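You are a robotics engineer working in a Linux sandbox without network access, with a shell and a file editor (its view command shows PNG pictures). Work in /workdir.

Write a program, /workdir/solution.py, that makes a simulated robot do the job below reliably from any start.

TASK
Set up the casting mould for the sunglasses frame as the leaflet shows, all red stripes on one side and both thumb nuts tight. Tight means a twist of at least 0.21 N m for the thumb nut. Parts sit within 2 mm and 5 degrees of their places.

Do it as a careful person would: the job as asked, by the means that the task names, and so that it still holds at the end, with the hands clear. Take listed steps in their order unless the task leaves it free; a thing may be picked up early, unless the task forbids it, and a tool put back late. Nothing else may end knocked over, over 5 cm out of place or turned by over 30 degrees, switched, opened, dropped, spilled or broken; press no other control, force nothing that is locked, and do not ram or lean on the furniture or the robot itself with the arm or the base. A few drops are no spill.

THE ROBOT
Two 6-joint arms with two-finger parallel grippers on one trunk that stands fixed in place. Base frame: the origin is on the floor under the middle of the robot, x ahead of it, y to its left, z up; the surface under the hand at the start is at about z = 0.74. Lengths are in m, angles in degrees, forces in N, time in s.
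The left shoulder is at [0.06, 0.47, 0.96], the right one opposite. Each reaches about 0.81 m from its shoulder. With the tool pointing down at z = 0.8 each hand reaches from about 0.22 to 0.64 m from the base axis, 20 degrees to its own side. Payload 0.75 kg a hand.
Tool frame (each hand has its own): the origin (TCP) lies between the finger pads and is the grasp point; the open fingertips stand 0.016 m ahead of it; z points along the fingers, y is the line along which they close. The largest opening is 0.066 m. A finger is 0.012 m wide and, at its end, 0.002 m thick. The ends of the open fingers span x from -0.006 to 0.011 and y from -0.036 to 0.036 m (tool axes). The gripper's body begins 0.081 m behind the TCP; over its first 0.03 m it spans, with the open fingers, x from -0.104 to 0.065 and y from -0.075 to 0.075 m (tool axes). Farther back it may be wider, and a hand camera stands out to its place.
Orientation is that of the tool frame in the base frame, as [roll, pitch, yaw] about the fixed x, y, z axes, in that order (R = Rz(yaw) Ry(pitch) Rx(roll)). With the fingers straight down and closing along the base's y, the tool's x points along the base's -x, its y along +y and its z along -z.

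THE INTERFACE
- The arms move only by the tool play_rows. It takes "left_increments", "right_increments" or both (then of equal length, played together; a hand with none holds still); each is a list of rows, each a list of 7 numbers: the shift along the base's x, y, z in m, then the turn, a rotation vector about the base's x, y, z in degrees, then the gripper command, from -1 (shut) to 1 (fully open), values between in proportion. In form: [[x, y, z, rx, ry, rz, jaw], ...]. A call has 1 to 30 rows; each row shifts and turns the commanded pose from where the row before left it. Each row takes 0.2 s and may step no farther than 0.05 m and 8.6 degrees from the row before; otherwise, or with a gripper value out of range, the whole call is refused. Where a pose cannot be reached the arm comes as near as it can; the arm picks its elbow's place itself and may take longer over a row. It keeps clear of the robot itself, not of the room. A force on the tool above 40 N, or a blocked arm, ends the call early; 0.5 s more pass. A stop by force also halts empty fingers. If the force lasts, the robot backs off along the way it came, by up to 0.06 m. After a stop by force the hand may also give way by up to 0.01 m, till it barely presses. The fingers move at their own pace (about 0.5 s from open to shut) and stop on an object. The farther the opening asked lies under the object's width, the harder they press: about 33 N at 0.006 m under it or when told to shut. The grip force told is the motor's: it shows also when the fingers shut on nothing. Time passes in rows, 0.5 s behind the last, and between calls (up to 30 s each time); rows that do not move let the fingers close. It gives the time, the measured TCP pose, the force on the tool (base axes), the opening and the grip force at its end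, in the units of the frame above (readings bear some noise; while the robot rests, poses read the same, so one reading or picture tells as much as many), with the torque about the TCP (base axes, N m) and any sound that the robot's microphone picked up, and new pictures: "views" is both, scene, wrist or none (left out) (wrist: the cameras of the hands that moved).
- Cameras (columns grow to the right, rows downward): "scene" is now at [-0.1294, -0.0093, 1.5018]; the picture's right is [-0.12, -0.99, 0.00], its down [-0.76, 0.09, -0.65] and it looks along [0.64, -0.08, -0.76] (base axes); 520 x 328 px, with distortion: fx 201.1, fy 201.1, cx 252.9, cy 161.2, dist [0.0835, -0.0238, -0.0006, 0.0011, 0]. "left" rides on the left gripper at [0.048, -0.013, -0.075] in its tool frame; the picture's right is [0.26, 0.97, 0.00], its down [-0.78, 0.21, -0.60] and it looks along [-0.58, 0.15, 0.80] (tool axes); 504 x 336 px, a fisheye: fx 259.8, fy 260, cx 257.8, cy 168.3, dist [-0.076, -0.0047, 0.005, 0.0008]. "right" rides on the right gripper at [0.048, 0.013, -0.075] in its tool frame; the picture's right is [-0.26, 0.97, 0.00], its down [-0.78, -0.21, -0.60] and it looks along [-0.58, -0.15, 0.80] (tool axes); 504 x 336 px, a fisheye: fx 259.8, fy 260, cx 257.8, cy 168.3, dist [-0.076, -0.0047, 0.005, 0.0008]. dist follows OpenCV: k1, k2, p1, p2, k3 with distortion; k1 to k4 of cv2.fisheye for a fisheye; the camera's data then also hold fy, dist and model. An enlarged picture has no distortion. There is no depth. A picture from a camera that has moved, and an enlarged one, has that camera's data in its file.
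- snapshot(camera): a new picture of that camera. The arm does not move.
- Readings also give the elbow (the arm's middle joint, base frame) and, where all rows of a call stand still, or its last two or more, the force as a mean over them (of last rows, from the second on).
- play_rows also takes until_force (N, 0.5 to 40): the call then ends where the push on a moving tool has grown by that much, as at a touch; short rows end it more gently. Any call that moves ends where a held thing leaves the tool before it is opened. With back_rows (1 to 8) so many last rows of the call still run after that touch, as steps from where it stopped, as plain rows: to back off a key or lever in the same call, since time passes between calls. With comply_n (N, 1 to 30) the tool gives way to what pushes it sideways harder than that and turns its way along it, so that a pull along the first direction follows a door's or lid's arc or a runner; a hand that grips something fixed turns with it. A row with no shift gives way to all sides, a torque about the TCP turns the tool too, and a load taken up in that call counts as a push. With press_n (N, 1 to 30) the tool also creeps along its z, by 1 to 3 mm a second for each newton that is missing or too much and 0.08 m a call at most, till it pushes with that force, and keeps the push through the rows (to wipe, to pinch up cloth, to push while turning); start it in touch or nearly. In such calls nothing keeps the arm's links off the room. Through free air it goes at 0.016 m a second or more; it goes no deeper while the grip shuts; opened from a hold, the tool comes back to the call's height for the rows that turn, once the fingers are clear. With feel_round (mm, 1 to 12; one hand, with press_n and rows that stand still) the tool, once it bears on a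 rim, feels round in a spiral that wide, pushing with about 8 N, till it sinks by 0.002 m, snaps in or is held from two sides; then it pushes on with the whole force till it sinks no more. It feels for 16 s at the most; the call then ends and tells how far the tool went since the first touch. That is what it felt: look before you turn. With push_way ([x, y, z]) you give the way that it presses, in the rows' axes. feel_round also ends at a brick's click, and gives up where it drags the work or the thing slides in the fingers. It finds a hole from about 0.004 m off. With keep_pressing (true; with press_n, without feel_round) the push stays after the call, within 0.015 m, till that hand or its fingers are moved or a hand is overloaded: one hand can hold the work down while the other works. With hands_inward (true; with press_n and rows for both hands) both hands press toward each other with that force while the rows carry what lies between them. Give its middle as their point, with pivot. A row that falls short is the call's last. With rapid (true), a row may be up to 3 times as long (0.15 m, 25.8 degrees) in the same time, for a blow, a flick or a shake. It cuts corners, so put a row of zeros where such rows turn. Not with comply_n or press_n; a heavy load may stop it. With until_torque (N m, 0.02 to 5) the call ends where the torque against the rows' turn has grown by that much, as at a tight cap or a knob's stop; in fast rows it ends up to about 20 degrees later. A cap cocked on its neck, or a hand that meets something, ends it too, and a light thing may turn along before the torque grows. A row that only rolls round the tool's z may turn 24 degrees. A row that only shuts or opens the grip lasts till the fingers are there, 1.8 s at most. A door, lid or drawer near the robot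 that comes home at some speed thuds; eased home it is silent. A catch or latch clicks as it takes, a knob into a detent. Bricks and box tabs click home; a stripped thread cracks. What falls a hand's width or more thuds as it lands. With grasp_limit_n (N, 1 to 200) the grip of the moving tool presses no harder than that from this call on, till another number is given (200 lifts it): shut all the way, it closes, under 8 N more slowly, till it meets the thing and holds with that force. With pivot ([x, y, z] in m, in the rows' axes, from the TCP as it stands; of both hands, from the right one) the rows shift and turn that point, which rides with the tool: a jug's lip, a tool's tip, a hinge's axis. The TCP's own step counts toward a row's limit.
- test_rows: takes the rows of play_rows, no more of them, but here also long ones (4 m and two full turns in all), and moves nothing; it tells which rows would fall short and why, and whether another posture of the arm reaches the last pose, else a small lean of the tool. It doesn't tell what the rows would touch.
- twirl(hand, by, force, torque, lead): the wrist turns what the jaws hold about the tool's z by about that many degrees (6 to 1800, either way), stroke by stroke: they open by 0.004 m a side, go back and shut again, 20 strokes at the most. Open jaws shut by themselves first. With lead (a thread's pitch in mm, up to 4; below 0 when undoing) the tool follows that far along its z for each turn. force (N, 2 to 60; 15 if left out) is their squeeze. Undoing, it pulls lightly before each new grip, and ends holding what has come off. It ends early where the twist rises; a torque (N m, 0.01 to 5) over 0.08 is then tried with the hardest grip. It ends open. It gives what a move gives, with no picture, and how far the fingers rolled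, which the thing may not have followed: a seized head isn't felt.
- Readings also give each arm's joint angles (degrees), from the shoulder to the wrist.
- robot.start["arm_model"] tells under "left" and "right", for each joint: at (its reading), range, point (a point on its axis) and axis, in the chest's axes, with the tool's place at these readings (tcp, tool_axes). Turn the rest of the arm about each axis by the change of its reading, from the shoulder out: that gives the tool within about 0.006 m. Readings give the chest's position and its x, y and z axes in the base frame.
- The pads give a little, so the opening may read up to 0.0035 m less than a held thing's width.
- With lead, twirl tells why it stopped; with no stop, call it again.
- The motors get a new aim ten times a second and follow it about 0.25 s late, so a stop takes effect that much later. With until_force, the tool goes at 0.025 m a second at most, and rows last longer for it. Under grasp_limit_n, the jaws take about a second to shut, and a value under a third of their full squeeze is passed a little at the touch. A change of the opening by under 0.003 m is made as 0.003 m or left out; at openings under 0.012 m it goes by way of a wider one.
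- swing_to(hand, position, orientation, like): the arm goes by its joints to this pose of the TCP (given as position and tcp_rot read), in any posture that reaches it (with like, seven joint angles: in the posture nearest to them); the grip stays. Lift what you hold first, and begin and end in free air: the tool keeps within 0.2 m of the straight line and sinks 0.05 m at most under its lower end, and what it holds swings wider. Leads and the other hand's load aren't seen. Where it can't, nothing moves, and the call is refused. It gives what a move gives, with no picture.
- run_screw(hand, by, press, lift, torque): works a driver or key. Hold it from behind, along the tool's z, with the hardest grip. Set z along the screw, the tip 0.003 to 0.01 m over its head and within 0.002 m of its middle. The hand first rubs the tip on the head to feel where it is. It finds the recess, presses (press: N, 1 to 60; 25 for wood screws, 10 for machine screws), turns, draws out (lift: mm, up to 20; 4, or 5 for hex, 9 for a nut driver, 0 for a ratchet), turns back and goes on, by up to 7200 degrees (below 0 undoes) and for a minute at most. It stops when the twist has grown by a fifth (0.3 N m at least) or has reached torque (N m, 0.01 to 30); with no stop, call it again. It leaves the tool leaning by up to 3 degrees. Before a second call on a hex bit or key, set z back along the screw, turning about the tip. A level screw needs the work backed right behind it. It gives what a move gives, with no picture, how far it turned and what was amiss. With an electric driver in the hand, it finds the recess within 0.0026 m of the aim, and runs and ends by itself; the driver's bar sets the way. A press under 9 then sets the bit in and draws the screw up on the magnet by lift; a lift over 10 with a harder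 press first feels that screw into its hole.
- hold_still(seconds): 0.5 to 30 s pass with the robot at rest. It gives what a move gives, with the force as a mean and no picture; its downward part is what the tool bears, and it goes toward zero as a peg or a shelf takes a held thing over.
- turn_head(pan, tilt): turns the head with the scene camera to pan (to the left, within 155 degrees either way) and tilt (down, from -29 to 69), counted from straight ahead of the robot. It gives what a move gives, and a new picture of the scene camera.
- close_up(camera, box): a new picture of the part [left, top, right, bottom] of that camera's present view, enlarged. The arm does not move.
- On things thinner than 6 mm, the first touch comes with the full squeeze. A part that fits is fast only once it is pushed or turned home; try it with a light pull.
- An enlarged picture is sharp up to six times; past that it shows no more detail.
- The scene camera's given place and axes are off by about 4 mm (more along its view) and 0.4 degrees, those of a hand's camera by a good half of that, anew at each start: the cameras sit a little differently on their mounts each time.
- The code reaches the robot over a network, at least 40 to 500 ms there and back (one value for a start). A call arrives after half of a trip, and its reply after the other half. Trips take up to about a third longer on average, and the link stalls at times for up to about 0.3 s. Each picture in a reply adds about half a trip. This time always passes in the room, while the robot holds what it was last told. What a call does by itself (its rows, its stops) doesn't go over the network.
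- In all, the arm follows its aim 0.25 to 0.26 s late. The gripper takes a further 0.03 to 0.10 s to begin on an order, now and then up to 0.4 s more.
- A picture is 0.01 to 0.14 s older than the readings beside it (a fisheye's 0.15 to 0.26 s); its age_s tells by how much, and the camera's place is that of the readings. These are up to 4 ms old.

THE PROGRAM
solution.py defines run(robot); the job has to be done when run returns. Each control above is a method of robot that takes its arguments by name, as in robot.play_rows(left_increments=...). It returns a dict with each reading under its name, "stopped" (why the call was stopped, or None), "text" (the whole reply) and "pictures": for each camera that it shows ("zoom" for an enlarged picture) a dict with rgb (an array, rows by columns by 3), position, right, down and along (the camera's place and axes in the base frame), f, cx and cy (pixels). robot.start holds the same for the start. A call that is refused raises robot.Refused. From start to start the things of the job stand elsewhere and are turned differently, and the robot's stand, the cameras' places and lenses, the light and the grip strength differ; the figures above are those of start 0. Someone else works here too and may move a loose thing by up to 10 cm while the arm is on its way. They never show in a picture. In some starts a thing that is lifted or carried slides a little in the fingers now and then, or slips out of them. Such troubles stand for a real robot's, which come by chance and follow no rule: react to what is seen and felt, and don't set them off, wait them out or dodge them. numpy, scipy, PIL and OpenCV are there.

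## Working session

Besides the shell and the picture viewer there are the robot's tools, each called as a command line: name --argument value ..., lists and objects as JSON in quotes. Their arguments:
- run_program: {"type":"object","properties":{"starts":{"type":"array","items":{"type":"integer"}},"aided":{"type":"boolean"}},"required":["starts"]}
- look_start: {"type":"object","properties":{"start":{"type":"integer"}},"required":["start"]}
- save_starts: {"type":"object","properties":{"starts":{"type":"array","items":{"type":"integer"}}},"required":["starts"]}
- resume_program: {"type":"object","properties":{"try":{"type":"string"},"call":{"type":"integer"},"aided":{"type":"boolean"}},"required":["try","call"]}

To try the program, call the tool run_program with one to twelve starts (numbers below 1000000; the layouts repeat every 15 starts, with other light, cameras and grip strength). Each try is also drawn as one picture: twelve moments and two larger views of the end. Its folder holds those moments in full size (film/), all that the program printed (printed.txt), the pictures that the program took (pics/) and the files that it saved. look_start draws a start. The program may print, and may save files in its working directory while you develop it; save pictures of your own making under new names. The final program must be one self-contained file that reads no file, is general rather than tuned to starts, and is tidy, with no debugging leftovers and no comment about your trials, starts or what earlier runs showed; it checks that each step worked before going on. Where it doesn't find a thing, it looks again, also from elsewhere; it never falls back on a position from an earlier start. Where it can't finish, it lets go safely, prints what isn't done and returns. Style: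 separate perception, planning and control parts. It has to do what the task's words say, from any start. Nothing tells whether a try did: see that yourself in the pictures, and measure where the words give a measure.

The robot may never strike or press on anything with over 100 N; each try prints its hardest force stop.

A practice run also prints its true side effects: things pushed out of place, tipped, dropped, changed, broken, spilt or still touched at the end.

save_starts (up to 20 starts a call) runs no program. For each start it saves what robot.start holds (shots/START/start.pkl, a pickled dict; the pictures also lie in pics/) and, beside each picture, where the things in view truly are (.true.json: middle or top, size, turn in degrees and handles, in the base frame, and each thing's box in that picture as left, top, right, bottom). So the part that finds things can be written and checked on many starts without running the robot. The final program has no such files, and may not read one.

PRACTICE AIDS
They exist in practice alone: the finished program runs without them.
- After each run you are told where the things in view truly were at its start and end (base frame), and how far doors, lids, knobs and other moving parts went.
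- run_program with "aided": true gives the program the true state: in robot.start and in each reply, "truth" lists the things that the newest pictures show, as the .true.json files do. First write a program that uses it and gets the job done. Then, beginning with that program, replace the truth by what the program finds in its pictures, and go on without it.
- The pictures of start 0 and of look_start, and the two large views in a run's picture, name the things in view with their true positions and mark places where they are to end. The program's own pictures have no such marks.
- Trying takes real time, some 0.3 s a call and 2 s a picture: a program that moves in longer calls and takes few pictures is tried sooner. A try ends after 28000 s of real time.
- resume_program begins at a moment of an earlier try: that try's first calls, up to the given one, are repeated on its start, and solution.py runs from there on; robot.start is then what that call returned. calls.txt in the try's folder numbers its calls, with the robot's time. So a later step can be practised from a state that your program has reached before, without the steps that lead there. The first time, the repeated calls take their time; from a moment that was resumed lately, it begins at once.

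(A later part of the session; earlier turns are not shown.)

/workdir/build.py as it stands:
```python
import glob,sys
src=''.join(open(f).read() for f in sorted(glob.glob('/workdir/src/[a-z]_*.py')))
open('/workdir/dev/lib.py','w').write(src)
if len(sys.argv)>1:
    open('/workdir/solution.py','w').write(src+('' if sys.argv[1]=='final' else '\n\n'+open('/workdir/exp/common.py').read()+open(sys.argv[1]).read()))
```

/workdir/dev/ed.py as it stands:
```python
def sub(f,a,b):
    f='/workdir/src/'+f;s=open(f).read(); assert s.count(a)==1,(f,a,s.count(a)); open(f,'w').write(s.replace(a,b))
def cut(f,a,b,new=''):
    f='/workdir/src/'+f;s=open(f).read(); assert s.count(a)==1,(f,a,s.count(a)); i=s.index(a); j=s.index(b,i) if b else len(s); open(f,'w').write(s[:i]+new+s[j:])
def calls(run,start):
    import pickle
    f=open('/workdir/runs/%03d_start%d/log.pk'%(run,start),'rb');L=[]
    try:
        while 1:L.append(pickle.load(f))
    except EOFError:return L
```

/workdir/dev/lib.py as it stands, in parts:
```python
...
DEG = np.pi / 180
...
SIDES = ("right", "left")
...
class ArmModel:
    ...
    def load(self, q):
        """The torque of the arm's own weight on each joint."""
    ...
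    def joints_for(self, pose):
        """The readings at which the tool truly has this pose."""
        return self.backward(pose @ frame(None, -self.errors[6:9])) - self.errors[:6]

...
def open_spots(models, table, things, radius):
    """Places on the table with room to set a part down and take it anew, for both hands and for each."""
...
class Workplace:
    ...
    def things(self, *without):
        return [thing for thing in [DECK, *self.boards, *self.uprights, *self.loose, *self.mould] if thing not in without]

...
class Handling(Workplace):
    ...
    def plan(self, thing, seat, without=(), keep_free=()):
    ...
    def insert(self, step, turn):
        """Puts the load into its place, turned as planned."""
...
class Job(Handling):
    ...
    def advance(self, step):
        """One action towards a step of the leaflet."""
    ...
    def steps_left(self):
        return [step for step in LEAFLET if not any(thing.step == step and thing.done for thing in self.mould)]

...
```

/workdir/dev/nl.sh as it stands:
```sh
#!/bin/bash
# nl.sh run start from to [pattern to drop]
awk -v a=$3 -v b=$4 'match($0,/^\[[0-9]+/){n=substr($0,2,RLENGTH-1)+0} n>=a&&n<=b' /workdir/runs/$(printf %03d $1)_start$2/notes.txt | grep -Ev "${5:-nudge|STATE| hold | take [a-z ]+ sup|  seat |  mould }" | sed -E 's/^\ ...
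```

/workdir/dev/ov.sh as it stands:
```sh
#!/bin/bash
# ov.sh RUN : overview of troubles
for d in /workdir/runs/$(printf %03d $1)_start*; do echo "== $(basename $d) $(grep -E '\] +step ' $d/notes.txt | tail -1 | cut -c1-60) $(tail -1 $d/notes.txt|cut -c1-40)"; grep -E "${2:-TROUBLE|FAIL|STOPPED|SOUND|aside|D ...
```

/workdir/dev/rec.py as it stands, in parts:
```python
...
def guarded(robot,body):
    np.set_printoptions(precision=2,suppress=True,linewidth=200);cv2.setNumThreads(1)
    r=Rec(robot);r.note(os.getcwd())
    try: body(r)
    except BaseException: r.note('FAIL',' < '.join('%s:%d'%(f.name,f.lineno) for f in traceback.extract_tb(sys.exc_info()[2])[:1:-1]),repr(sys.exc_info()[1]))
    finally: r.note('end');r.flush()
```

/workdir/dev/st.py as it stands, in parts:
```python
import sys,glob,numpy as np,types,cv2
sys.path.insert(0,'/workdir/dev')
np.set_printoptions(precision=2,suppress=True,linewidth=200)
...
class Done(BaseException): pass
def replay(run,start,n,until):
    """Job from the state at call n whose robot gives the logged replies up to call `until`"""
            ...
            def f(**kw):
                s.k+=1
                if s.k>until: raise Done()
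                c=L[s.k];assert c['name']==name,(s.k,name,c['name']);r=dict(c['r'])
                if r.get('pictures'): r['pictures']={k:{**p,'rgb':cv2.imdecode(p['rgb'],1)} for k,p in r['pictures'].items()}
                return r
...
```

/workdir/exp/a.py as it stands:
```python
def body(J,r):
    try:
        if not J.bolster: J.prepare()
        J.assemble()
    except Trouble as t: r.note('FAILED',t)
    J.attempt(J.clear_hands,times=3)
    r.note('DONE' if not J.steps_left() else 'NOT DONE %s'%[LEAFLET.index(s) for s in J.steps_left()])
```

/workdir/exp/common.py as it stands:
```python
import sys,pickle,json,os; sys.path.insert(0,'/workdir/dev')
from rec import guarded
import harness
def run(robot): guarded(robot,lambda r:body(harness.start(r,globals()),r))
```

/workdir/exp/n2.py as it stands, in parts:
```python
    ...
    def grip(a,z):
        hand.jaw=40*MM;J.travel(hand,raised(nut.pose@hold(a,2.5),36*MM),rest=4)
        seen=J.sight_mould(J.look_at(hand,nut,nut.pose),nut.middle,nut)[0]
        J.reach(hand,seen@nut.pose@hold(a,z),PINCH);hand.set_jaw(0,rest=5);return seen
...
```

```bash
cd /workdir/dev; cat > /tmp/t1.py <<'EOF'
import sys;sys.path.insert(0,'/workdir/dev')
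from st import *
import time
for st,n,u in ((3,451,465),(12,492,525),(1,370,384)):
    import glob
    n=max(int(f[-7:-3]) for f in glob.glob(f'/workdir/runs/029_start{st}/state_*.pk') if int(f[-7:-3])<=n)
    J=replay(29,st,n,u);step=J.steps_left()[0]
    try: J.advance(step)
    except BaseException as e: print('exc',repr(e))
    t=time.time()
    print(st,J.load and (J.load.thing.kind.name,J.load.failures))
    if not J.load: continue
    th=J.load.thing
    print([ (s*1e3).round() for s in open_spots([J.models[s] for s in SIDES],J.table,J.things(th),th.solid.radius)])
    for seat in (None,J.seat(step)):
        m=J.plan(th,seat)
        print('  ',m and (m.side,round(m.cost,2),m.final,(m.end[:3,3]*1e3).round(),m.end[2,2].round(2),J.models[m.side].joints_for(m.end@m.grip.pose)/DEG),round(time.time()-t,1))
EOF
python3 /tmp/t1.py
```

```text
3 ('nose core', 0)
[array([330., -20.]), array([ 562., -140.]), array([ 440., -518.]), array([438., 107.])]
   ('right', np.float64(0.75), True, array([330., -20., 740.]), np.float64(1.0), array([58.94, 53.04, 61.58, -0.26, 70.63, -3.35])) 0.6
   ('right', np.float64(1.59), False, array([330., -20., 740.]), np.float64(1.0), array([58.94, 53.04, 61.58, -0.26, 70.63, -3.35])) 1.1
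exc AssertionError((495, 'close_up', 'play_rows'))
12 None
1 ('yellow lens core', 0)
[array([315.,  30.]), array([ 522., -160.]), array([ 380., -582.]), array([315.,  30.])]
   ('right', np.float64(0.75), True, array([ 522., -159.,  740.]), np.float64(1.0), array([33.58, 54.47, 58.39,  0.  , 68.63, 91.55])) 0.7
   ('right', np.float64(0.6), True, array([ 397., -126.,  758.]), np.float64(1.0), array([ 45.76,  39.16,  84.82,  -0.07,  57.33, -43.73])) 0.7
```

```bash
cd /workdir; sed -i "s/finally: r.note('end');r.flush()/finally: r.note('end RSS',__import__('resource').getrusage(0).ru_maxrss\/\/1024);r.flush()/" dev/rec.py; python3 build.py exp/a.py; df -h /workdir | tail -1; du -sh runs; free -m
```

```text
/dev/vda        252G  8.1G   74G  10% /
6.6G	runs
               total        used        free      shared  buff/cache   available
Mem:            3984         382        3296          13         539        3602
Swap:              0           0           0
```

run_program --starts '[16,18,27,2,5,9,10,13]' --aided true

```text
start 16: the program ran to its end; ended at 3382 s after 1470 calls; force stops 1, the hardest at 40 N; side effects: none; picture: runs/030_start16/film.png
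truly, at the start (base frame, m): cavity plate middle [0.354, 0.198, 0.766], turned -97.0 degrees; cover plate middle [0.45, 0.187, 0.765], turned -97.0 degrees; clamp bar middle [0.53, 0.178, 0.763], turned -97.0 degrees; blue lens core middle [0.423, -0.496, 0.763], turned -104.0 degrees; yellow lens core middle [0.343, -0.264, 0.763], turned -126.0 degrees; nose core middle [0.33, -0.366, 0.763], turned 4.0 degrees; hinge insert middle [0.435, -0.231, 0.745], turned 38.0 degrees; thick washer middle [0.471, -0.283, 0.761], turned -90.0 degrees; vent riser middle [0.537, -0.297, 0.767], turned -90.0 degrees; hinge insert middle [0.402, -0.242, 0.751], turned -98.0 degrees; guide pin middle [0.414, -0.396, 0.756], turned -90.0 degrees; core pin middle [0.378, -0.506, 0.752], turned 75.0 degrees; thick washer middle [0.471, -0.339, 0.761], turned -90.0 degrees; vent riser middle [0.583, -0.452, 0.762], turned -39.0 degrees; pouring funnel middle [0.583, -0.336, 0.762], turned -70.0 degrees; thumb nut middle [0.549, -0.497, 0.759], turned -156.0 degrees
truly, at the end (base frame, m): cavity plate middle [0.384, -0.083, 0.761], turned -93.0 degrees; cover plate middle [0.384, -0.083, 0.774], turned -93.0 degrees; clamp bar middle [0.383, -0.083, 0.784], turned -93.0 degrees; blue lens core middle [0.386, -0.048, 0.769], turned -94.0 degrees; yellow lens core middle [0.382, -0.117, 0.769], turned -93.0 degrees; nose core middle [0.375, -0.082, 0.769], turned -94.0 degrees; thick washer middle [0.389, 0.013, 0.79], turned 9.0 degrees; vent riser middle [0.364, -0.149, 0.795], turned -42.0 degrees; hinge insert middle [0.399, -0.015, 0.769], turned 87.0 degrees; thick washer middle [0.378, -0.18, 0.79], turned -112.0 degrees; vent riser middle [0.371, -0.014, 0.795], turned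 -145.0 degrees; pouring funnel middle [0.403, -0.084, 0.795], turned -143.0 degrees; thumb nut middle [0.389, 0.014, 0.8], turned 101.0 degrees; thumb nut middle [0.378, -0.18, 0.8], turned 148.0 degrees; right mould parts board middle [0.45, -0.376, 0.751], turned -90.0 degrees; left mould parts board middle [0.438, 0.188, 0.749], turned -97.0 degrees

start 18: the program ran to its end; ended at 3150 s after 1270 calls; force stops 0; side effects: none; picture: runs/030_start18/film.png
truly, at the start (base frame, m): cavity plate middle [0.506, 0.233, 0.766], turned -91.0 degrees; cover plate middle [0.603, 0.232, 0.765], turned -91.0 degrees; clamp bar middle [0.683, 0.231, 0.763], turned -91.0 degrees; blue lens core middle [0.474, -0.376, 0.763], turned 35.0 degrees; yellow lens core middle [0.462, -0.251, 0.763], turned -90.0 degrees; nose core middle [0.498, -0.409, 0.763], turned -137.0 degrees; hinge insert middle [0.493, -0.19, 0.751], turned -125.0 degrees; core pin middle [0.502, -0.458, 0.754], turned -30.0 degrees; vent riser middle [0.696, -0.193, 0.762], turned -26.0 degrees; hinge insert middle [0.519, -0.264, 0.756], turned -90.0 degrees; guide pin middle [0.519, -0.346, 0.756], turned -90.0 degrees; thick washer middle [0.576, -0.289, 0.761], turned -90.0 degrees; vent riser middle [0.553, -0.457, 0.762], turned -153.0 degrees; pouring funnel middle [0.642, -0.325, 0.767], turned -90.0 degrees; thumb nut middle [0.554, -0.35, 0.759], turned 36.0 degrees; thumb nut middle [0.599, -0.436, 0.759], turned -11.0 degrees
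truly, at the end (base frame, m): cavity plate middle [0.445, -0.042, 0.761], turned -93.0 degrees; cover plate middle [0.445, -0.042, 0.774], turned -93.0 degrees; clamp bar middle [0.445, -0.042, 0.784], turned -93.0 degrees; blue lens core middle [0.447, -0.008, 0.769], turned -93.0 degrees; yellow lens core middle [0.443, -0.076, 0.769], turned -92.0 degrees; nose core middle [0.436, -0.042, 0.769], turned -92.0 degrees; vent riser middle [0.425, -0.109, 0.795], turned -111.0 degrees; thick washer middle [0.441, -0.138, 0.79], turned -57.0 degrees; vent riser middle [0.431, 0.027, 0.795], turned 73.0 degrees; pouring funnel middle [0.463, -0.043, 0.795], turned -129.0 degrees; thumb nut middle [0.441, -0.139, 0.8], turned -15.0 degrees; thumb nut middle [0.45, 0.055, 0.8], turned 129.0 degrees

start 27: the program ran to its end; ended at 4920 s after 1931 calls; force stops 0; side effects: mould hinge on the floor; picture: runs/030_start27/film.png
truly, at the start (base frame, m): cavity plate middle [0.504, 0.232, 0.766], turned -101.0 degrees; cover plate middle [0.599, 0.212, 0.765], turned -101.0 degrees; clamp bar middle [0.678, 0.197, 0.763], turned -101.0 degrees; blue lens core middle [0.457, -0.449, 0.763], turned -90.0 degrees; yellow lens core middle [0.462, -0.315, 0.763], turned -176.0 degrees; nose core middle [0.501, -0.228, 0.75], turned 140.0 degrees; guide pin middle [0.414, -0.487, 0.751], turned 29.0 degrees; thick washer middle [0.571, -0.283, 0.761], turned -90.0 degrees; vent riser middle [0.637, -0.297, 0.767], turned -90.0 degrees; thick washer middle [0.571, -0.339, 0.761], turned -90.0 degrees; vent riser middle [0.681, -0.499, 0.762], turned 101.0 degrees; pouring funnel middle [0.557, -0.524, 0.752], turned -6.0 degrees; thumb nut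 middle [0.633, -0.456, 0.759], turned -110.0 degrees; thumb nut middle [0.413, -0.389, 0.75], turned 91.0 degrees; bolster plate middle [0.579, -0.095, 0.775], turned -90.0 degrees; right mould parts board middle [0.549, -0.375, 0.751], turned -90.0 degrees
truly, at the end (base frame, m): cavity plate middle [0.422, -0.093, 0.761], turned -93.0 degrees; cover plate middle [0.599, 0.212, 0.765], turned -101.0 degrees; clamp bar middle [0.678, 0.197, 0.763], turned -101.0 degrees; blue lens core middle [0.424, -0.059, 0.769], turned -93.0 degrees; yellow lens core middle [0.42, -0.127, 0.769], turned -93.0 degrees; nose core middle [0.39, -0.559, 0.75], turned 49.0 degrees; hinge insert middle [0.449, -0.036, 0.011], turned 163.0 degrees; core pin middle [0.421, -0.128, 0.76], turned -2.0 degrees; thick washer middle [0.571, -0.283, 0.761], turned -90.0 degrees; vent riser middle [0.637, -0.297, 0.767], turned -90.0 degrees; hinge insert middle [0.436, -0.026, 0.77], turned -93.0 degrees; core pin middle [0.424, -0.058, 0.76], turned 38.0 degrees; thick washer middle [0.571, -0.339, 0.761], turned -90.0 degrees; vent riser middle [0.681, -0.499, 0.762], turned 101.0 degrees; pouring funnel middle [0.557, -0.524, 0.752], turned -6.0 degrees; thumb nut middle [0.633, -0.456, 0.759], turned -110.0 degrees

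start 2: the program ran to its end; ended at 2802 s after 1220 calls; force stops 0; side effects: none; picture: runs/030_start2/film.png
truly, at the start (base frame, m): cavity plate middle [0.392, 0.245, 0.766], turned -82.0 degrees; cover plate middle [0.488, 0.258, 0.765], turned -82.0 degrees; clamp bar middle [0.567, 0.27, 0.763], turned -82.0 degrees; blue lens core middle [0.343, -0.399, 0.763], turned 93.0 degrees; yellow lens core middle [0.343, -0.272, 0.763], turned 87.0 degrees; nose core middle [0.537, -0.201, 0.763], turned -86.0 degrees; hinge insert middle [0.34, -0.193, 0.751], turned -75.0 degrees; thick washer middle [0.471, -0.233, 0.761], turned -90.0 degrees; vent riser middle [0.537, -0.247, 0.767], turned -90.0 degrees; hinge insert middle [0.388, -0.191, 0.751], turned 104.0 degrees; guide pin middle [0.458, -0.455, 0.751], turned -149.0 degrees; core pin middle [0.414, -0.428, 0.759], turned -90.0 degrees; thick washer middle [0.471, -0.289, 0.761], turned -90.0 degrees; vent riser middle [0.597, -0.454, 0.746], turned -96.0 degrees; pouring funnel middle [0.537, -0.325, 0.767], turned -90.0 degrees; thumb nut middle [0.547, -0.381, 0.759], turned 4.0 degrees
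truly, at the end (base frame, m): cavity plate middle [0.386, -0.046, 0.761], turned -92.0 degrees; cover plate middle [0.386, -0.047, 0.774], turned -92.0 degrees; clamp bar middle [0.386, -0.046, 0.784], turned -92.0 degrees; blue lens core middle [0.387, -0.012, 0.769], turned -93.0 degrees; yellow lens core middle [0.385, -0.081, 0.769], turned -92.0 degrees; nose core middle [0.377, -0.046, 0.769], turned -92.0 degrees; hinge insert middle [0.4, 0.021, 0.769], turned 87.0 degrees; thick washer middle [0.39, 0.051, 0.79], turned 89.0 degrees; vent riser middle [0.372, 0.022, 0.795], turned 30.0 degrees; thick washer middle [0.382, -0.143, 0.79], turned 144.0 degrees; vent riser middle [0.367, -0.114, 0.795], turned -156.0 degrees; pouring funnel middle [0.404, -0.048, 0.795], turned 27.0 degrees; thumb nut middle [0.382, -0.143, 0.8], turned -102.0 degrees; thumb nut middle [0.39, 0.051, 0.8], turned 67.0 degrees; right mould parts board middle [0.448, -0.325, 0.751], turned -90.0 degrees; left mould parts board middle [0.476, 0.257, 0.749], turned -82.0 degrees

start 5: the program did not end by itself; ended at 162 s after 84 calls; force stops 0; side effects: none; picture: runs/030_start5/film.png
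truly, at the start (base frame, m): cavity plate middle [0.424, 0.258, 0.766], turned -100.0 degrees; cover plate middle [0.519, 0.242, 0.765], turned -100.0 degrees; clamp bar middle [0.598, 0.228, 0.763], turned -100.0 degrees; blue lens core middle [0.364, -0.425, 0.76], turned 65.0 degrees; yellow lens core middle [0.405, -0.236, 0.763], turned 31.0 degrees; nose core middle [0.499, -0.481, 0.747], turned 152.0 degrees; hinge insert middle [0.365, -0.325, 0.751], turned -17.0 degrees; core pin middle [0.464, -0.387, 0.759], turned -90.0 degrees; thick washer middle [0.521, -0.233, 0.761], turned -90.0 degrees; vent riser middle [0.554, -0.19, 0.762], turned -87.0 degrees; hinge insert middle [0.486, -0.191, 0.751], turned -115.0 degrees; core pin middle [0.558, -0.457, 0.754], turned 21.0 degrees; vent riser middle [0.587, -0.403, 0.767], turned -90.0 degrees; pouring funnel middle [0.633, -0.313, 0.762], turned -157.0 degrees; thumb nut middle [0.634, -0.388, 0.752], turned -115.0 degrees; thumb nut middle [0.517, -0.375, 0.759], turned 10.0 degrees
truly, at the end (base frame, m): cavity plate middle [0.424, 0.258, 0.766], turned -100.0 degrees; cover plate middle [0.519, 0.242, 0.765], turned -100.0 degrees; clamp bar middle [0.598, 0.228, 0.763], turned -100.0 degrees; blue lens core middle [0.364, -0.425, 0.76], turned 65.0 degrees; yellow lens core middle [0.405, -0.236, 0.763], turned 31.0 degrees; nose core middle [0.499, -0.481, 0.747], turned 152.0 degrees; hinge insert middle [0.365, -0.325, 0.751], turned -17.0 degrees; thick washer middle [0.521, -0.233, 0.761], turned -90.0 degrees; vent riser middle [0.554, -0.19, 0.762], turned -87.0 degrees; hinge insert middle [0.486, -0.191, 0.751], turned -115.0 degrees; guide pin middle [0.464, -0.346, 0.756],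 turned -90.0 degrees; thick washer middle [0.521, -0.289, 0.761], turned -90.0 degrees; vent riser middle [0.587, -0.403, 0.767], turned -90.0 degrees; pouring funnel middle [0.633, -0.313, 0.762], turned -157.0 degrees; thumb nut middle [0.634, -0.388, 0.752], turned -115.0 degrees; thumb nut middle [0.517, -0.375, 0.759], turned 10.0 degrees

start 9: the program ran to its end; ended at 3369 s after 1321 calls; force stops 0; side effects: none; picture: runs/030_start9/film.png
truly, at the start (base frame, m): cavity plate middle [0.434, 0.229, 0.766], turned -66.0 degrees; cover plate middle [0.522, 0.269, 0.765], turned -66.0 degrees; clamp bar middle [0.595, 0.301, 0.763], turned -66.0 degrees; blue lens core middle [0.407, -0.399, 0.763], turned -90.0 degrees; yellow lens core middle [0.392, -0.212, 0.763], turned 48.0 degrees; nose core middle [0.389, -0.471, 0.747], turned 150.0 degrees; hinge insert middle [0.367, -0.264, 0.751], turned -107.0 degrees; core pin middle [0.364, -0.347, 0.754], turned -83.0 degrees; thick washer middle [0.521, -0.233, 0.761], turned -90.0 degrees; vent riser middle [0.573, -0.184, 0.746], turned 129.0 degrees; guide pin middle [0.468, -0.457, 0.751], turned 133.0 degrees; thick washer middle [0.521, -0.289, 0.761], turned -90.0 degrees; vent riser middle [0.527, -0.473, 0.746], turned 179.0 degrees; pouring funnel middle [0.631, -0.247, 0.762], turned 63.0 degrees; thumb nut middle [0.633, -0.377, 0.752], turned -134.0 degrees; thumb nut middle [0.529, -0.376, 0.759], turned 8.0 degrees
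truly, at the end (base frame, m): cavity plate middle [0.399, -0.044, 0.761], turned -91.0 degrees; cover plate middle [0.399, -0.044, 0.774], turned -91.0 degrees; clamp bar middle [0.398, -0.043, 0.785], turned -91.0 degrees; blue lens core middle [0.399, -0.009, 0.769], turned -91.0 degrees; yellow lens core middle [0.398, -0.078, 0.769], turned -91.0 degrees; nose core middle [0.39, -0.043, 0.769], turned 88.0 degrees; hinge insert middle [0.411, 0.024, 0.769], turned 89.0 degrees; guide pin middle [0.42, 0.038, 0.769], turned 159.0 degrees; thick washer middle [0.401, 0.053, 0.796], turned 135.0 degrees; vent riser middle [0.573, -0.184, 0.746], turned 128.0 degrees; thick washer middle [0.401, 0.054, 0.791], turned -161.0 degrees; vent riser middle [0.527, -0.473, 0.746], turned 179.0 degrees; pouring funnel middle [0.631, -0.247, 0.762], turned 63.0 degrees; thumb nut middle [0.633, -0.377, 0.752], turned -134.0 degrees; thumb nut middle [0.529, -0.376, 0.759], turned 8.0 degrees; right mould parts board middle [0.499, -0.325, 0.751], turned -90.0 degrees

start 10: the program ran to its end; ended at 3094 s after 1397 calls; force stops 0; side effects: none; picture: runs/030_start10/film.png
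truly, at the start (base frame, m): cavity plate middle [0.362, 0.192, 0.766], turned -69.0 degrees; cover plate middle [0.453, 0.226, 0.765], turned -69.0 degrees; clamp bar middle [0.528, 0.254, 0.763], turned -69.0 degrees; blue lens core middle [0.365, -0.472, 0.763], turned -145.0 degrees; yellow lens core middle [0.39, -0.323, 0.763], turned -173.0 degrees; nose core middle [0.357, -0.375, 0.763], turned -90.0 degrees; hinge insert middle [0.414, -0.273, 0.756], turned -90.0 degrees; guide pin middle [0.472, -0.244, 0.751], turned 59.0 degrees; core pin middle [0.581, -0.423, 0.754], turned 11.0 degrees; thick washer middle [0.471, -0.283, 0.761], turned -90.0 degrees; vent riser middle [0.583, -0.329, 0.762], turned 85.0 degrees; hinge insert middle [0.436, -0.509, 0.751], turned -174.0 degrees; guide pin middle [0.363, -0.244, 0.751], turned -15.0 degrees; core pin middle [0.414, -0.478, 0.759], turned -90.0 degrees; thick washer middle [0.471, -0.339, 0.761], turned -90.0 degrees; vent riser middle [0.517, -0.509, 0.762], turned 80.0 degrees
truly, at the end (base frame, m): cavity plate middle [0.385, -0.085, 0.761], turned -94.0 degrees; cover plate middle [0.385, -0.085, 0.774], turned -94.0 degrees; clamp bar middle [0.385, -0.085, 0.784], turned -94.0 degrees; blue lens core middle [0.388, -0.05, 0.769], turned -94.0 degrees; yellow lens core middle [0.382, -0.119, 0.769], turned -94.0 degrees; nose core middle [0.376, -0.084, 0.769], turned -94.0 degrees; hinge insert middle [0.401, -0.018, 0.769], turned 86.0 degrees; thick washer middle [0.393, 0.012, 0.79], turned 73.0 degrees; vent riser middle [0.363, -0.151, 0.795], turned 129.0 degrees; guide pin middle [0.411, -0.005, 0.769], turned -173.0 degrees; vent riser middle [0.373, -0.015, 0.795], turned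 -117.0 degrees; pouring funnel middle [0.403, -0.086, 0.795], turned 121.0 degrees; thumb nut middle [0.393, 0.012, 0.8], turned 115.0 degrees; thumb nut middle [0.378, -0.181, 0.8], turned -128.0 degrees; right mould parts board middle [0.449, -0.375, 0.751], turned -90.0 degrees; left mould parts board middle [0.442, 0.222, 0.749], turned -69.0 degrees

start 13: the program ran to its end; ended at 3868 s after 1736 calls; force stops 0; side effects: none; picture: runs/030_start13/film.png
truly, at the start (base frame, m): cavity plate middle [0.425, 0.246, 0.766], turned -93.0 degrees; cover plate middle [0.522, 0.241, 0.765], turned -93.0 degrees; clamp bar middle [0.602, 0.237, 0.763], turned -93.0 degrees; blue lens core middle [0.358, -0.368, 0.763], turned -117.0 degrees; yellow lens core middle [0.386, -0.212, 0.763], turned -1.0 degrees; nose core middle [0.456, -0.174, 0.75], turned -169.0 degrees; hinge insert middle [0.443, -0.224, 0.756], turned -90.0 degrees; core pin middle [0.628, -0.233, 0.754], turned -71.0 degrees; thick washer middle [0.5, -0.234, 0.761], turned -90.0 degrees; vent riser middle [0.527, -0.477, 0.746], turned -4.0 degrees; guide pin middle [0.442, -0.347, 0.756], turned -90.0 degrees; core pin middle [0.441, -0.429, 0.759], turned -90.0 degrees; thick washer middle [0.499, -0.29, 0.761], turned -90.0 degrees; vent riser middle [0.63, -0.443, 0.762], turned -38.0 degrees; pouring funnel middle [0.565, -0.326, 0.767], turned -90.0 degrees; thumb nut middle [0.55, -0.445, 0.759], turned -87.0 degrees
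truly, at the end (base frame, m): cavity plate middle [0.39, -0.046, 0.761], turned -97.0 degrees; cover plate middle [0.39, -0.046, 0.774], turned -97.0 degrees; clamp bar middle [0.389, -0.046, 0.784], turned -97.0 degrees; blue lens core middle [0.394, -0.012, 0.769], turned -97.0 degrees; yellow lens core middle [0.386, -0.08, 0.769], turned -97.0 degrees; nose core middle [0.381, -0.045, 0.769], turned 83.0 degrees; hinge insert middle [0.41, 0.02, 0.769], turned 83.0 degrees; thick washer middle [0.378, -0.142, 0.79], turned -88.0 degrees; vent riser middle [0.365, -0.112, 0.795], turned 106.0 degrees; guide pin middle [0.42, 0.033, 0.769], turned 166.0 degrees; thick washer middle [0.402, 0.05, 0.79], turned 144.0 degrees; vent riser middle [0.382, 0.024, 0.795], turned 17.0 degrees; pouring funnel middle [0.408, -0.048, 0.795], turned -12.0 degrees; thumb nut middle [0.378, -0.142, 0.8], turned -13.0 degrees; thumb nut middle [0.402, 0.051, 0.8], turned 126.0 degrees; right mould parts board middle [0.476, -0.326, 0.751], turned -90.0 degrees
```

```bash
cd /workdir; dev/ov.sh 30 'TROUBLE|FAIL|STOPPED.*force|SOUND|DONE|BUG'
```

```text
== 030_start10 [1351|2998|4639|220]   step  18 riser [1397|3094|4742|230] end RSS 543
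390 TROUBLE the hinge insert does not sit right
418 TROUBLE the hinge insert does not sit right
821 TROUBLE the thumb nut does not go into its place
1397 DONE
== 030_start13 [1683|3743|5155|251]   step  18 riser [1736|3868|5292|263] end RSS 543
1736 DONE
== 030_start16 [1409|3257|4700|248]   step  18 riser [1470|3382|4868|264] end RSS 517
565 TROUBLE the guide pin does not go into its place
709 STOPPED play_rows stopped in row 3 (right hand): the force on the tool passed its limit at 40 N (the readings are from after the stop); the comman
709 TROUBLE the right arm was stopped: stopped in row 3 (right hand): the force on the tool passed its limit at 40 N (the readings are from after the 
1470 DONE
== 030_start18 [1217|3017|4312|191]   step  18 riser [1270|3150|4479|202] end RSS 538
1270 DONE
== 030_start2 [1170|2693|3954|210]   step  18 riser [1220|2802|4092|224] end RSS 518
1220 DONE
== 030_start27 [1795|4558|3333|336]   step  6 hinge insert [1931|4920|3551|354] end RSS 543
388 TROUBLE the hinge insert does not go into its place
440 SOUND ['heard: thud, thud']
444 TROUBLE the hinge insert is not where it was
578 TROUBLE no hinge insert is to be seen
714 TROUBLE no hinge insert is to be seen
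848 TROUBLE no hinge insert is to be seen
982 TROUBLE no hinge insert is to be seen
1118 TROUBLE no hinge insert is to be seen
1255 TROUBLE no hinge insert is to be seen
1388 TROUBLE no hinge insert is to be seen
1528 TROUBLE no hinge insert is to be seen
1663 TROUBLE no hinge insert is to be seen
1795 TROUBLE no hinge insert is to be seen
1928 TROUBLE no hinge insert is to be seen
1928 FAILED the hinge insert does not get to its place
1931 NOT DONE [6, 7, 8, 9, 10, 11, 12, 13, 14, 15, 16, 17, 18]
== 030_start5  [0|0|0|0] /workdir/runs/030_start5
== 030_start9 [1316|3357|3716|231]   step  13 washer [1321|3369|3722|232] end RSS 516
393 TROUBLE the hinge insert does not sit right
422 TROUBLE the hinge insert does not sit right
458 TROUBLE the hinge insert does not sit right
837 TROUBLE the right arm was stopped: stopped in row 3 (right hand): the held thing left the tool; the commanded pose is now the measured one
997 TROUBLE the right arm was stopped: stopped in row 4 (right hand): the held thing left the tool; the commanded pose is now the measured one
1178 TROUBLE the washer does not sit right
1242 TROUBLE the washer does not sit right
1294 TROUBLE no hand can bring the washer to its place
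1296 TROUBLE no hand can bring the washer to its place
1298 TROUBLE no hand can bring the washer to its place
1300 TROUBLE no hand can bring the washer to its place
1302 TROUBLE no hand can bring the washer to its place
1304 TROUBLE no hand can bring the washer to its place
1306 TROUBLE no hand can bring the washer to its place
1308 TROUBLE no hand can bring the washer to its place
1310 TROUBLE no hand can bring the washer to its place
1312 TROUBLE no hand can bring the washer to its place
1314 TROUBLE no hand can bring the washer to its place
1316 TROUBLE no hand can bring the washer to its place
1318 TROUBLE no hand can bring the washer to its place
1318 FAILED the washer does not get to its place
1321 NOT DONE [13, 14, 15, 16, 17, 18]
```

```bash
cd /workdir; dev/nl.sh 30 27 360 446 'STATE|fit ' | cut -c1-150
```

```text
361 nudge z36.9 err [1.76 -1.26 -0.02] [-0.08 -0.43 -0.01] dq [0. 1.4 -0.5] F [-3. -3. 5.] w16.0
362 nudge z36.9 err [1.46 -0.59 -0.43] [-0.02 -0.35 0.] dq [0.04 0.01 0.05] F [4. 1. 2.] w16.0
363 nudge z36.9 err [-1.18 0.71 -0.76] [0.04 0.45 -0.04] dq [-0. 0.03 -0.02] F [4. 2. 2.] w16.0
364 nudge z36.9 err [-1.93 0.84 -0.74] [-0.07 0.64 -0.04] dq [0.02 0.01 -0.04] F [-20. -8. 2.] w16.0
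365 nudge z36.9 err [0.26 -0.92 0.22] [-0.32 0.09 -0.11] dq [-0.01 0.06 -0.31] F [-19. -9. 3.] w16.0
366 nudge z25.9 err [1.01 0.6 0.06] [-0. 0.02 0.27] dq [0.04 1.07 0.19] F [2. 1. 4.] w16.0
367 nudge z20.4 err [0.47 0.17 0.29] [-0.15 0.12 -0.12] dq [0. 0.49 0.09] F [0. 0. 5.] w16.0
368 nudge z17.9 err [0.85 0.07 0.98] [-0.07 0.07 -0.11] dq [-0.03 0.2 -0.01] F [2. 1. 5.] w16.0
368 pinch [0.76 0.39 0.98] [-0.07 0.07 -0.11]
372 carry 5 hinge insert
372 replan hinge insert right cost 0.71 w10 final True lean 5>5 q [48. 57. 49. 6. 71. -42.] end [432. -25. 758.]
375 nudge z38.0 err [1.56 0.74 1.69] [0.53 -0.36 0.02] dq [0.01 1.18 -0.19] F [-1. -0. 5.] w8.7
378 nudge z30.7 err [-2.29 -0.61 -3.26] [-1.1 0.89 -0.14] dq [0.31 1.35 -0.28] F [-7. -9. 2.] w8.7
379 nudge z26.2 err [-1.12 0.85 -1.78] [-0.9 0.69 0.06] dq [0.15 0.27 0.07] F [-11. -13. 4.] w8.7
380 nudge z26.2 err [-0.61 0.83 -2.19] [-0.81 0.59 0.16] dq [0. 0.02 0.04] F [-13. -15. 3.] w8.7
381 nudge z26.2 err [2.48 -0.28 -2.08] [-0.11 0.3 0.16] dq [-0.21 0.05 -0.09] F [-5. -5. 3.] w8.7
382 nudge z26.2 err [1.47 -0.33 -3.34] [-0.41 0.4 0.07] dq [0.05 0.14 -0.04] F [10. 12. 5.] w8.7
383 nudge z26.2 err [-1.62 -0.53 -3.08] [-0.9 0.7 -0.02] dq [0.03 -0.27 0.46] F [8. 10. -7.] w8.7
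384 nudge z26.2 err [0.05 -0.25 -0.59] [-0.7 0.49 -0.05] dq [0.04 -0.04 -0.41] F [-0. -1. -8.] w8.7
384 near [0.21 -0.13 2.91] [-0.7 0.49 -0.05]
385 nudge z18.7 err [1.24 0.7 5.43] [-0.2 0.39 -0.02] dq [-0.01 -0.06 0.42] F [3. 4. 4.] w8.7
385 sink [0.31 1.39 6.43] [-0.2 0.39 -0.02]
386 bear 0.7 3 [0.96 0.97 8.25] [-0.4 0.48 -0.34]
387 bear 1.3 3 [-1.39 -2.28 6.54] [-1.2 1.09 -0.12]
388 bear 0.7 7 [-1. -1.87 5.14] [-1.2 1.09 -0.12]
388 TROUBLE the hinge insert does not go into its place
388 carry 5 hinge insert
391 replan hinge insert right cost 1.21 w10 final True lean 5>5 q [48. 57. 48. 6. 71. -42.] end [432. -24. 758.]
394 nudge z38.0 err [0.06 0.02 2.28] [0.15 -0.01 0.08] dq [0. 1.41 0.03] F [-8. -10. 3.] w8.7
398 nudge z31.1 err [-0.95 -0.3 0.69] [-0.15 -0.07 -0.24] dq [0.09 0.01 0.25] F [-12. -15. 3.] w8.7
399 nudge z26.6 err [2.34 -0.15 0.85] [0.34 -0.46 0.15] dq [-0.01 0.58 -0.25] F [2. 4. 4.] w8.7
400 nudge z26.6 err [0.79 0.39 -0.58] [0.24 -0.06 0.09] dq [-0.04 0.06 0.16] F [4. 6. 4.] w8.7
401 nudge z26.6 err [0.15 0.42 2.42] [0.04 0.23 -0.11] dq [-0.03 -0.05 -0.52] F [-17. -19. 1.] w8.7
402 nudge z26.6 err [2.24 -0.99 2.57] [0.14 -0.37 -0.06] dq [0.01 0.05 -0.11] F [2. 2. 5.] w8.7
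403 nudge z26.6 err [-0.15 -0.28 -0.52] [-0.16 0.04 -0.12] dq [0.03 0.12 0.35] F [4. 5. 4.] w8.7
403 near [0.11 -0.29 2.98] [-0.16 0.04 -0.12]
404 nudge z19.1 err [-0.52 -0.4 3.09] [-0.26 0.15 0.1] dq [-0.02 0.39 -0.] F [-11. -13. 5.] w8.7
404 sink [-0.05 -0.65 4.09] [-0.26 0.15 0.1]
405 bear 0.7 3 [0.55 -0.7 2.] [-0.36 0.15 0.1]
406 nudge z17.1 err [-0.54 -0.57 2.4] [-0.35 0.14 -0.09] dq [0.01 -0.08 0.28] F [-3. -4. 7.] w8.7
406 sink [0.07 -0.78 1.4] [-0.35 0.14 -0.09]
407 home [0.08 -0.4 1.18] [-0.25 0.24 -0.08]
413 seat hinge insert side 0.7 high 2.3..2.3 lean 0.2 sup 0.73 n 222 2
413 TRUTH hinge i [436 -26 770]
416 seat hinge insert side 0.5 high 1.3..1.4 lean 0.1 sup 0.70 n 426 4
416 TRUTH hinge i [436 -26 770]
416 step 6 hinge insert
416 plan hinge insert right cost 4.69 w6 final False lean 20>20 q [65. 49. 74. -21. 57. 97.] end [320. -16. 745.]
421 nudge z24.2 err [0.69 0.44 2.76] [0.27 -0.72 -0.16] dq [-0. 0.97 0.38] F [-3. -1. 5.] w12.2
422 nudge z24.2 err [-0.32 0.23 -0.35] [0.14 -0.45 -0.16] dq [-0.01 0.28 -0.] F [-18. -6. 4.] w12.2
423 nudge z13.2 err [0.34 0.74 0.4] [0.28 -0.46 0.52] dq [-0.07 1.17 -0.22] F [-11. -4. 5.] w12.2
424 nudge z7.7 err [-1.01 -0.21 -1.41] [0.23 0.07 0.19] dq [-0.11 0.8 -0.23] F [-19. -7. 4.] w12.2
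425 nudge z5.2 err [-1.9 -0.92 -1.98] [-0.02 0.16 0.03] dq [0.02 0.23 0.12] F [-22. -9. 4.] w12.2
426 nudge z5.2 err [-0.24 -0.92 -1.58] [0.11 -0.11 0.03] dq [-0.01 0.14 -0.3] F [-10. -4. 4.] w12.2
426 pinch [0.1 -0.95 -1.58] [0.11 -0.11 0.03]
430 carry 6 hinge insert
430 replan hinge insert right cost 4.46 w6 final False lean 110>20 q [65. 49. 75. -21. 57. 96.] end [320. -16. 745.]
434 nudge z21.3 err [1.99 0.18 1.22] [0.63 -0.14 -0.13] dq [0.04 1.2 0.13] F [1. 2. 5.] w4.9
435 nudge z12.3 err [0.29 0.52 -0.5] [0.09 0.06 -0.09] dq [0.06 1.23 -0.09] F [-5. -8. 5.] w4.9
436 nudge z7.3 err [0.87 0.62 0.78] [0.18 0.04 0.16] dq [-0. 0.42 -0.01] F [-3. -5. 6.] w4.9
437 nudge z4.3 err [0.31 0.32 0.89] [-0.02 0. -0.1] dq [0.02 0.4 -0.14] F [-2. -3. 5.] w4.9
438 nudge z1.3 err [-1.15 -0.09 -0.78] [-0.53 -0.04 0.05] dq [0.05 0.56 -0.03] F [-4. -12. 4.] w4.9
440 SOUND ['heard: thud, thud']
441 step 6 hinge insert
441 plan hinge insert right cost 3.11 w6 final False lean 40>50 q [-13. 46. 96. 31. 82. 20.] end [385. -435. 740.]
444 TROUBLE the hinge insert is not where it was
444 step 6 hinge insert
```

```bash
cd /workdir; dev/nl.sh 30 16 690 730 'STATE' | cut -c1-170; cat dev/mt.py
```

```text
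695 fit sight_mould mm [-0.26 0.16 0.49] deg [0.16 -0.12 -0.05] sup 0.79 n 5536
695 fit measure mm [0.15 -0.51 0.13] deg [1.56 0.11 0.01] sup 0.77 n 1883
695 seat clamp bar side 0.8 high -0.3..0.6 lean 1.6 sup 0.77 n 1883 2
695 TRUTH clamp b [394 -91 784]
695 step 12 washer
695 plan washer right cost 0.63 w20 final True lean 10>10 q [52. 50. 59. 7. 64. 138.] end [401. 5. 793.]
699 fit pinch mm [0.59 0.6 0.55] deg [0.01 -0.11 0.37] sup 0.67 n 501
701 nudge z43.1 err [-0.72 0.41 0.24] [0.19 -0.17 -0.06] dq [-0.02 0.9 -0.1] F [-9. -3. 3.] w25.9
702 nudge z32.1 err [0.2 -0.02 0.34] [0.02 -0.25 -0.03] dq [0.04 1.34 -0.06] F [-10. -4. 4.] w25.9
703 nudge z26.6 err [1.25 0.76 2.24] [0.22 -0.49 -0.15] dq [0.03 0.38 0.06] F [4. 1. 5.] w25.9
704 nudge z26.6 err [0.94 0.53 1.74] [0.18 -0.4 -0.15] dq [-0.02 0.07 -0.01] F [2. 2. 4.] w25.9
705 nudge z26.6 err [0.63 0.21 1.64] [0.18 -0.4 -0.15] dq [-0.04 -0.04 0.1] F [-4. -0. 3.] w25.9
706 nudge z26.6 err [0.11 0.04 1.24] [0.11 -0.21 -0.15] dq [-0.01 0.09 -0.06] F [-10. -4. 3.] w25.9
707 nudge z24.1 err [0.33 0.17 0.54] [0.07 -0.12 -0.15] dq [0.02 0.47 -0.14] F [-6. -3. 3.] w25.9
707 pinch [0.27 0.26 0.54] [0.07 -0.12 -0.15]
709 STOPPED play_rows stopped in row 3 (right hand): the force on the tool passed its limit at 40 N (the readings are from after the stop); the commanded pose is now the 
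709 TROUBLE the right arm was stopped: stopped in row 3 (right hand): the force on the tool passed its limit at 40 N (the readings are from after the stop); the commanded
709 carry 12 washer
727 plan washer right cost 0.63 w20 final True lean 10>10 q [52. 50. 59. 7. 64. 138.] end [401. 5. 793.]
730 fit pinch mm [-0.34 -0.37 0.12] deg [0.11 0.05 0.31] sup 0.72 n 501
import sys,cv2,numpy as np,glob
# mt.py RUN START call:name ... -> v/a.png (first 504 px of each dbg picture, or all with +)
run,st=int(sys.argv[1]),sys.argv[2];ims=[]
for a in sys.argv[3:]:
    s=st
    if '/' in a: s,a=a.split('/')
    c,n=(a.rstrip('+').split(':')+[''])[:2]
    f=sorted(glob.glob('/workdir/runs/%03d_start%s/dbg_%04d_%s*.jpg'%(run,s,int(c),n)))[0];im=cv2.imread(f)
    for k in range(im.shape[1]//504 if a.endswith('+') else 1):
        t=cv2.resize(im[:,504*k:504*k+504],(400,400),interpolation=cv2.INTER_AREA);cv2.putText(t,s+'/'+a,(5,15),0,.5,(0,255,255),1);ims.append(t)
n=min(len(ims),3)
while len(ims)%n: ims.append(ims[0]*0)
cv2.imwrite('/workdir/v/a.png',np.vstack([np.hstack(ims[i:i+n]) for i in range(0,len(ims),n)]))
```

```bash
cd /workdir/dev; python3 - <<'EOF'
from ed import *
L=calls(30,16)
for k in range(707,713):
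    c=L[k];r=c['r']
    print(k,c['name'],len(c['kw'].get('right_increments',[])),r.get('right_position'),r.get('right_contact_force'),r.get('right_ft_torque'),r.get('right_width'),r.get('right_grasp_force'))
print(L[709]['r']['text'][:600]); print(L[709]['kw'])
EOF
./nl.sh 30 16 709 790 'STATE|nudge' | cut -c1-150
```

```text
707 play_rows 4 [0.4775, -0.3384, 0.7797] [-6.5, -3.1, 3.2] [-0.01, 0.31, -0.06] 0.0259 0.0
708 play_rows 4 [0.4784, -0.3388, 0.7793] [-2.7, -2.2, 4.1] [0.01, 0.17, 0.02] 0.0185 27.8
709 play_rows 17 [0.4797, -0.3379, 0.7812] [-0.8, 0.1, -0.9] [-0.05, -0.07, 0.02] 0.0 22.1
710 play_rows 2 [0.4797, -0.3379, 0.7813] [-5.1, -1.9, -2.8] [0.08, -0.28, -0.01] 0.0 21.9
711 play_rows 3 [0.4805, -0.3376, 0.7813] [0.9, 0.4, 0.5] [-0.02, -0.21, 0.03] 0.0121 0.0
712 play_rows 17 [0.4867, -0.3359, 0.8239] [1.8, -0.1, -6.9] [0.14, -0.24, 0.03] 0.0121 0.1
time: 1508.1
left_position: [0.2522, 0.4346, 1.051]
left_tcp_rot: [174.6, 0.8, 176.6]
left_contact_force: [0.4, 1.3, 1.4]
left_ft_torque: [-0.06, 0.08, -0.05]
left_width: 0.0659
left_grasp_force: 0.0
left_joint angles: [16.0, -31.1, 0.0, 120.7, -5.4, 90.8, 12.6]
left_elbow: [-0.0401, 0.4991, 1.2479]
right_position: [0.4797, -0.3379, 0.7812]
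right_tcp_rot: [179.7, -10.6, -157.7]
right_contact_force: [-0.8, 0.1, -0.9]
right_ft_torque: [-0.05, -0.07, 0.02]
right_width: 0.0
right_grasp_force: 22.1
right_joint angles: [17.7, 39.1, 0.0, 87.3, -0.6, 64.3, -4.3]
right_elbow: [0.2841, -0.398, 1.1549]
r
{'right_increments': [[np.float64(0.0049678923777665696), np.float64(0.001579856653537326), np.float64(0.009777203095783005), np.float64(0.41444214450179195), np.float64(-1.3629748606446863), np.float64(-0.10435955182040879), -1.0], [np.float64(0.003052320455750379), np.float64(0.000970685355139167), np.float64(0.006297829852665027), np.float64(0.26502473305848423), np.float64(-0.8669379318011793), np.float64(-0.0666291614595461), -1.0], [np.float64(0.0007245457332226701), np.float64(0.00023087568918062074), np.float64(0.0047237415988392595), np.float64(0.07579168699722551), np.float64(-0.24685838592030077), np.float64(-0.019041568612697065), -1.0], [np.float64(-0.00013184862447718215), np.float64(-4.1472257435726245e-05), np.float64(0.002913786717889555), np.float64(-0.00011378004412576778), np.float64(0.0007782235690656335), np.float64(2.4084235096198966e-05), -1.0], [np.float64(-0.00013190456951256424), np.float64(-4.149036116662952e-05), np.float64(0.0029138396373505904), np.float64(-0.00011335689786146908), np.float64(0.0007767195525827698), np.float64(2.4326919253274674e-05), -1.0], [np.float64(-0.00013196276788868255), np.float64(-4.1509215011281686e-05), np.float64(0.00291389195466496), np.float64(-0.00011287360643962576), np.float64(0.0007749943779586794), np.float64(2.4566581368592168e-05), -1.0], [np.float64(-0.0001320232624027473), np.float64(-4.1528830284742746e-05), np.float64(0.0029139436024793186), np.float64(-0.00011232969802774627), np.float64(0.0007730486278352328), np.float64(2.480318326826198e-05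), -1.0], [np.float64(-0.00013208609435172436), np.float64(-4.154921785087806e-05), np.float64(0.0029139945140991275), np.float64(-0.00011172472328266658), np.float64(0.000770882934810539), np.float64(2.5036691167472494e-05), -1.0], [np.float64(-0.0001321513035752453), np.float64(-4.157038813495939e-05), np.float64(0.0029140446235553785), np.float64(-0.00011105825485254957), np.float64(0.0007684979798531414), np.float64(2.526707558190047e-05), -1.0], [np.float64(-0.0001322189285056785), np.float64(-4.159235113943005e-05), np.float64(0.002914093865672651), np.float64(-0.00011032988698940454), np.float64(0.0007658944912406764), np.float64(2.5494311416454317e-05), -1.0], [np.float64(-0.00013228900621853334), np.float64(-4.1615116460502755e-05), np.float64(0.0029141421761305075), np.float64(-0.00010953923495855142), np.float64(0.0007630732429096659), np.float64(2.5718377967649634e-05), -1.0], [np.float64(-0.00013236157248486258), np.float64(-4.1638693303813756e-05), np.float64(0.0029141894915271083), np.float64(-0.00010868593447014634), np.float64(0.0007600350528670601), np.float64(2.593925889782416e-05), -1.0], [np.float64(-0.00013243666183038183), np.float64(-4.166309050329664e-05), np.float64(0.0029142357494434945), np.float64(-0.00010776964102466155), np.float64(0.0007567807813233571), np.float64(2.6156942264318574e-05), -1.0], [np.float64(-0.00013251430759370075), np.float64(-4.168831653922345e-05), np.float64(0.002914280888495102), np.float64(-0.00010679002922220351), np.float64(0.0007533113290068129), np.float64(2.637142050751473e-05), -1.0], [0.0, 0.0, 0.0, 0.0, 0.0, 0.0, -1.0], [0.0, 0.0, 0.0, 0.0, 0.0, 0.0, -1.0], [0.0, 0.0, 0.0, 0.0, 0.0, 0.0, -1.0]]}
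709 STOPPED play_rows stopped in row 3 (right hand): the force on the tool passed its limit at 40 N (the readings are from after the stop); the comman
709 TROUBLE the right arm was stopped: stopped in row 3 (right hand): the force on the tool passed its limit at 40 N (the readings are from after the 
709 carry 12 washer
727 plan washer right cost 0.63 w20 final True lean 10>10 q [52. 50. 59. 7. 64. 138.] end [401. 5. 793.]
730 fit pinch mm [-0.34 -0.37 0.12] deg [0.11 0.05 0.31] sup 0.72 n 501
737 pinch [-0.84 -0.06 -0.1] [-0.1 0.26 0.02]
741 fit check_hold mm [-1.2 0.13 -0.18] deg [0.02 0. -0.27] sup 0.62 n 506
741 fit check_hold mm [-1.2 0.13 -0.18] deg [0.07 -0. -0.43] sup 0.63 n 506
741 fit check_hold mm [-1.2 0.13 -0.18] deg [-0.19 -0. -0.32] sup 0.62 n 506
741 carry 12 washer
741 replan washer right cost 0.61 w20 final True lean 170>10 q [52. 51. 59. 7. 64. 138.] end [401. 5. 793.]
746 fit check_hold mm [0.03 -0.03 -0.01] deg [-0.23 -0.02 -0.09] sup 0.69 n 506
746 fit check_hold mm [0.03 -0.03 -0.] deg [-0.21 -0.02 -0.2] sup 0.69 n 506
746 fit sight_mould mm [-0.09 0.63 -0.21] deg [-0.07 -0.59 -0.23] sup 0.73 n 2830
753 near [-0.24 -0.42 1.59] [0.35 -0.37 0.06]
754 sink [0.1 0.97 21.44] [0.65 -0.47 -0.06]
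755 bear 0.7 3 [0.07 -0.5 16.] [0.44 -0.37 0.05]
756 sink [0.32 -0.15 15.8] [0.44 -0.28 0.07]
757 bear 0.7 3 [-0.17 -0.26 11.1] [0.44 -0.28 -0.03]
758 sink [0.84 -0.05 10.12] [0.54 -0.48 0.14]
759 bear 0.7 3 [0.61 -0.01 6.09] [0.34 -0.38 0.05]
760 sink [0.44 0.02 2.5] [0.44 -0.38 0.05]
761 sink [0.4 0.21 2.2] [0.44 -0.38 0.15]
762 bear 0.6 4 [0.28 0.84 0.61] [0.54 -0.28 0.07]
763 home [0.29 0.66 0.49] [0.44 -0.28 0.07]
764 centre [0.14 0.61 0.77] [0.34 -0.18 0.08]
765 centre [0.27 0.61 0.48] [0.34 -0.28 0.07]
766 centre [0.17 0.63 0.49] [0.44 -0.18 -0.22]
767 centre [0.18 0.45 -0.89] [0.54 -0.28 0.07]
773 fit sight_mould mm [0.78 -0.1 -0.18] deg [-0.19 -0.27 0.05] sup 0.72 n 4508
773 fit measure mm [0.14 0.29 0.84] deg [3.17 0.01 -0.02] sup 0.68 n 439
773 seat washer side 0.3 high 0.3..1.4 lean 3.2 sup 0.68 n 439 2
773 TRUTH thick w [397 6 791]
773 step 13 washer
773 plan washer right cost 0.60 w20 final True lean 0>0 q [40. 30. 97. -0. 54. 39.] end [397. -189. 793.]
777 fit pinch mm [-0.76 -0.21 0.29] deg [-0.23 -0.05 -1.38] sup 0.64 n 504
784 pinch [-0.8 0.04 0.53] [0.07 0.17 0.12]
788 fit check_hold mm [-0.88 0.13 -0.64] deg [0.45 -0.06 -0.43] sup 0.66 n 499
788 fit check_hold mm [-0.86 0.13 -0.67] deg [0.38 -0.05 0.47] sup 0.66 n 498
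788 fit check_hold mm [-0.87 0.13 -0.65] deg [0.34 -0.05 -0.27] sup 0.66 n 499
788 carry 13 washer
788 replan washer right cost 0.60 w20 final True lean 180>0 q [40. 30. 97. 0. 54. -66.] end [397. -189. 793.]
```

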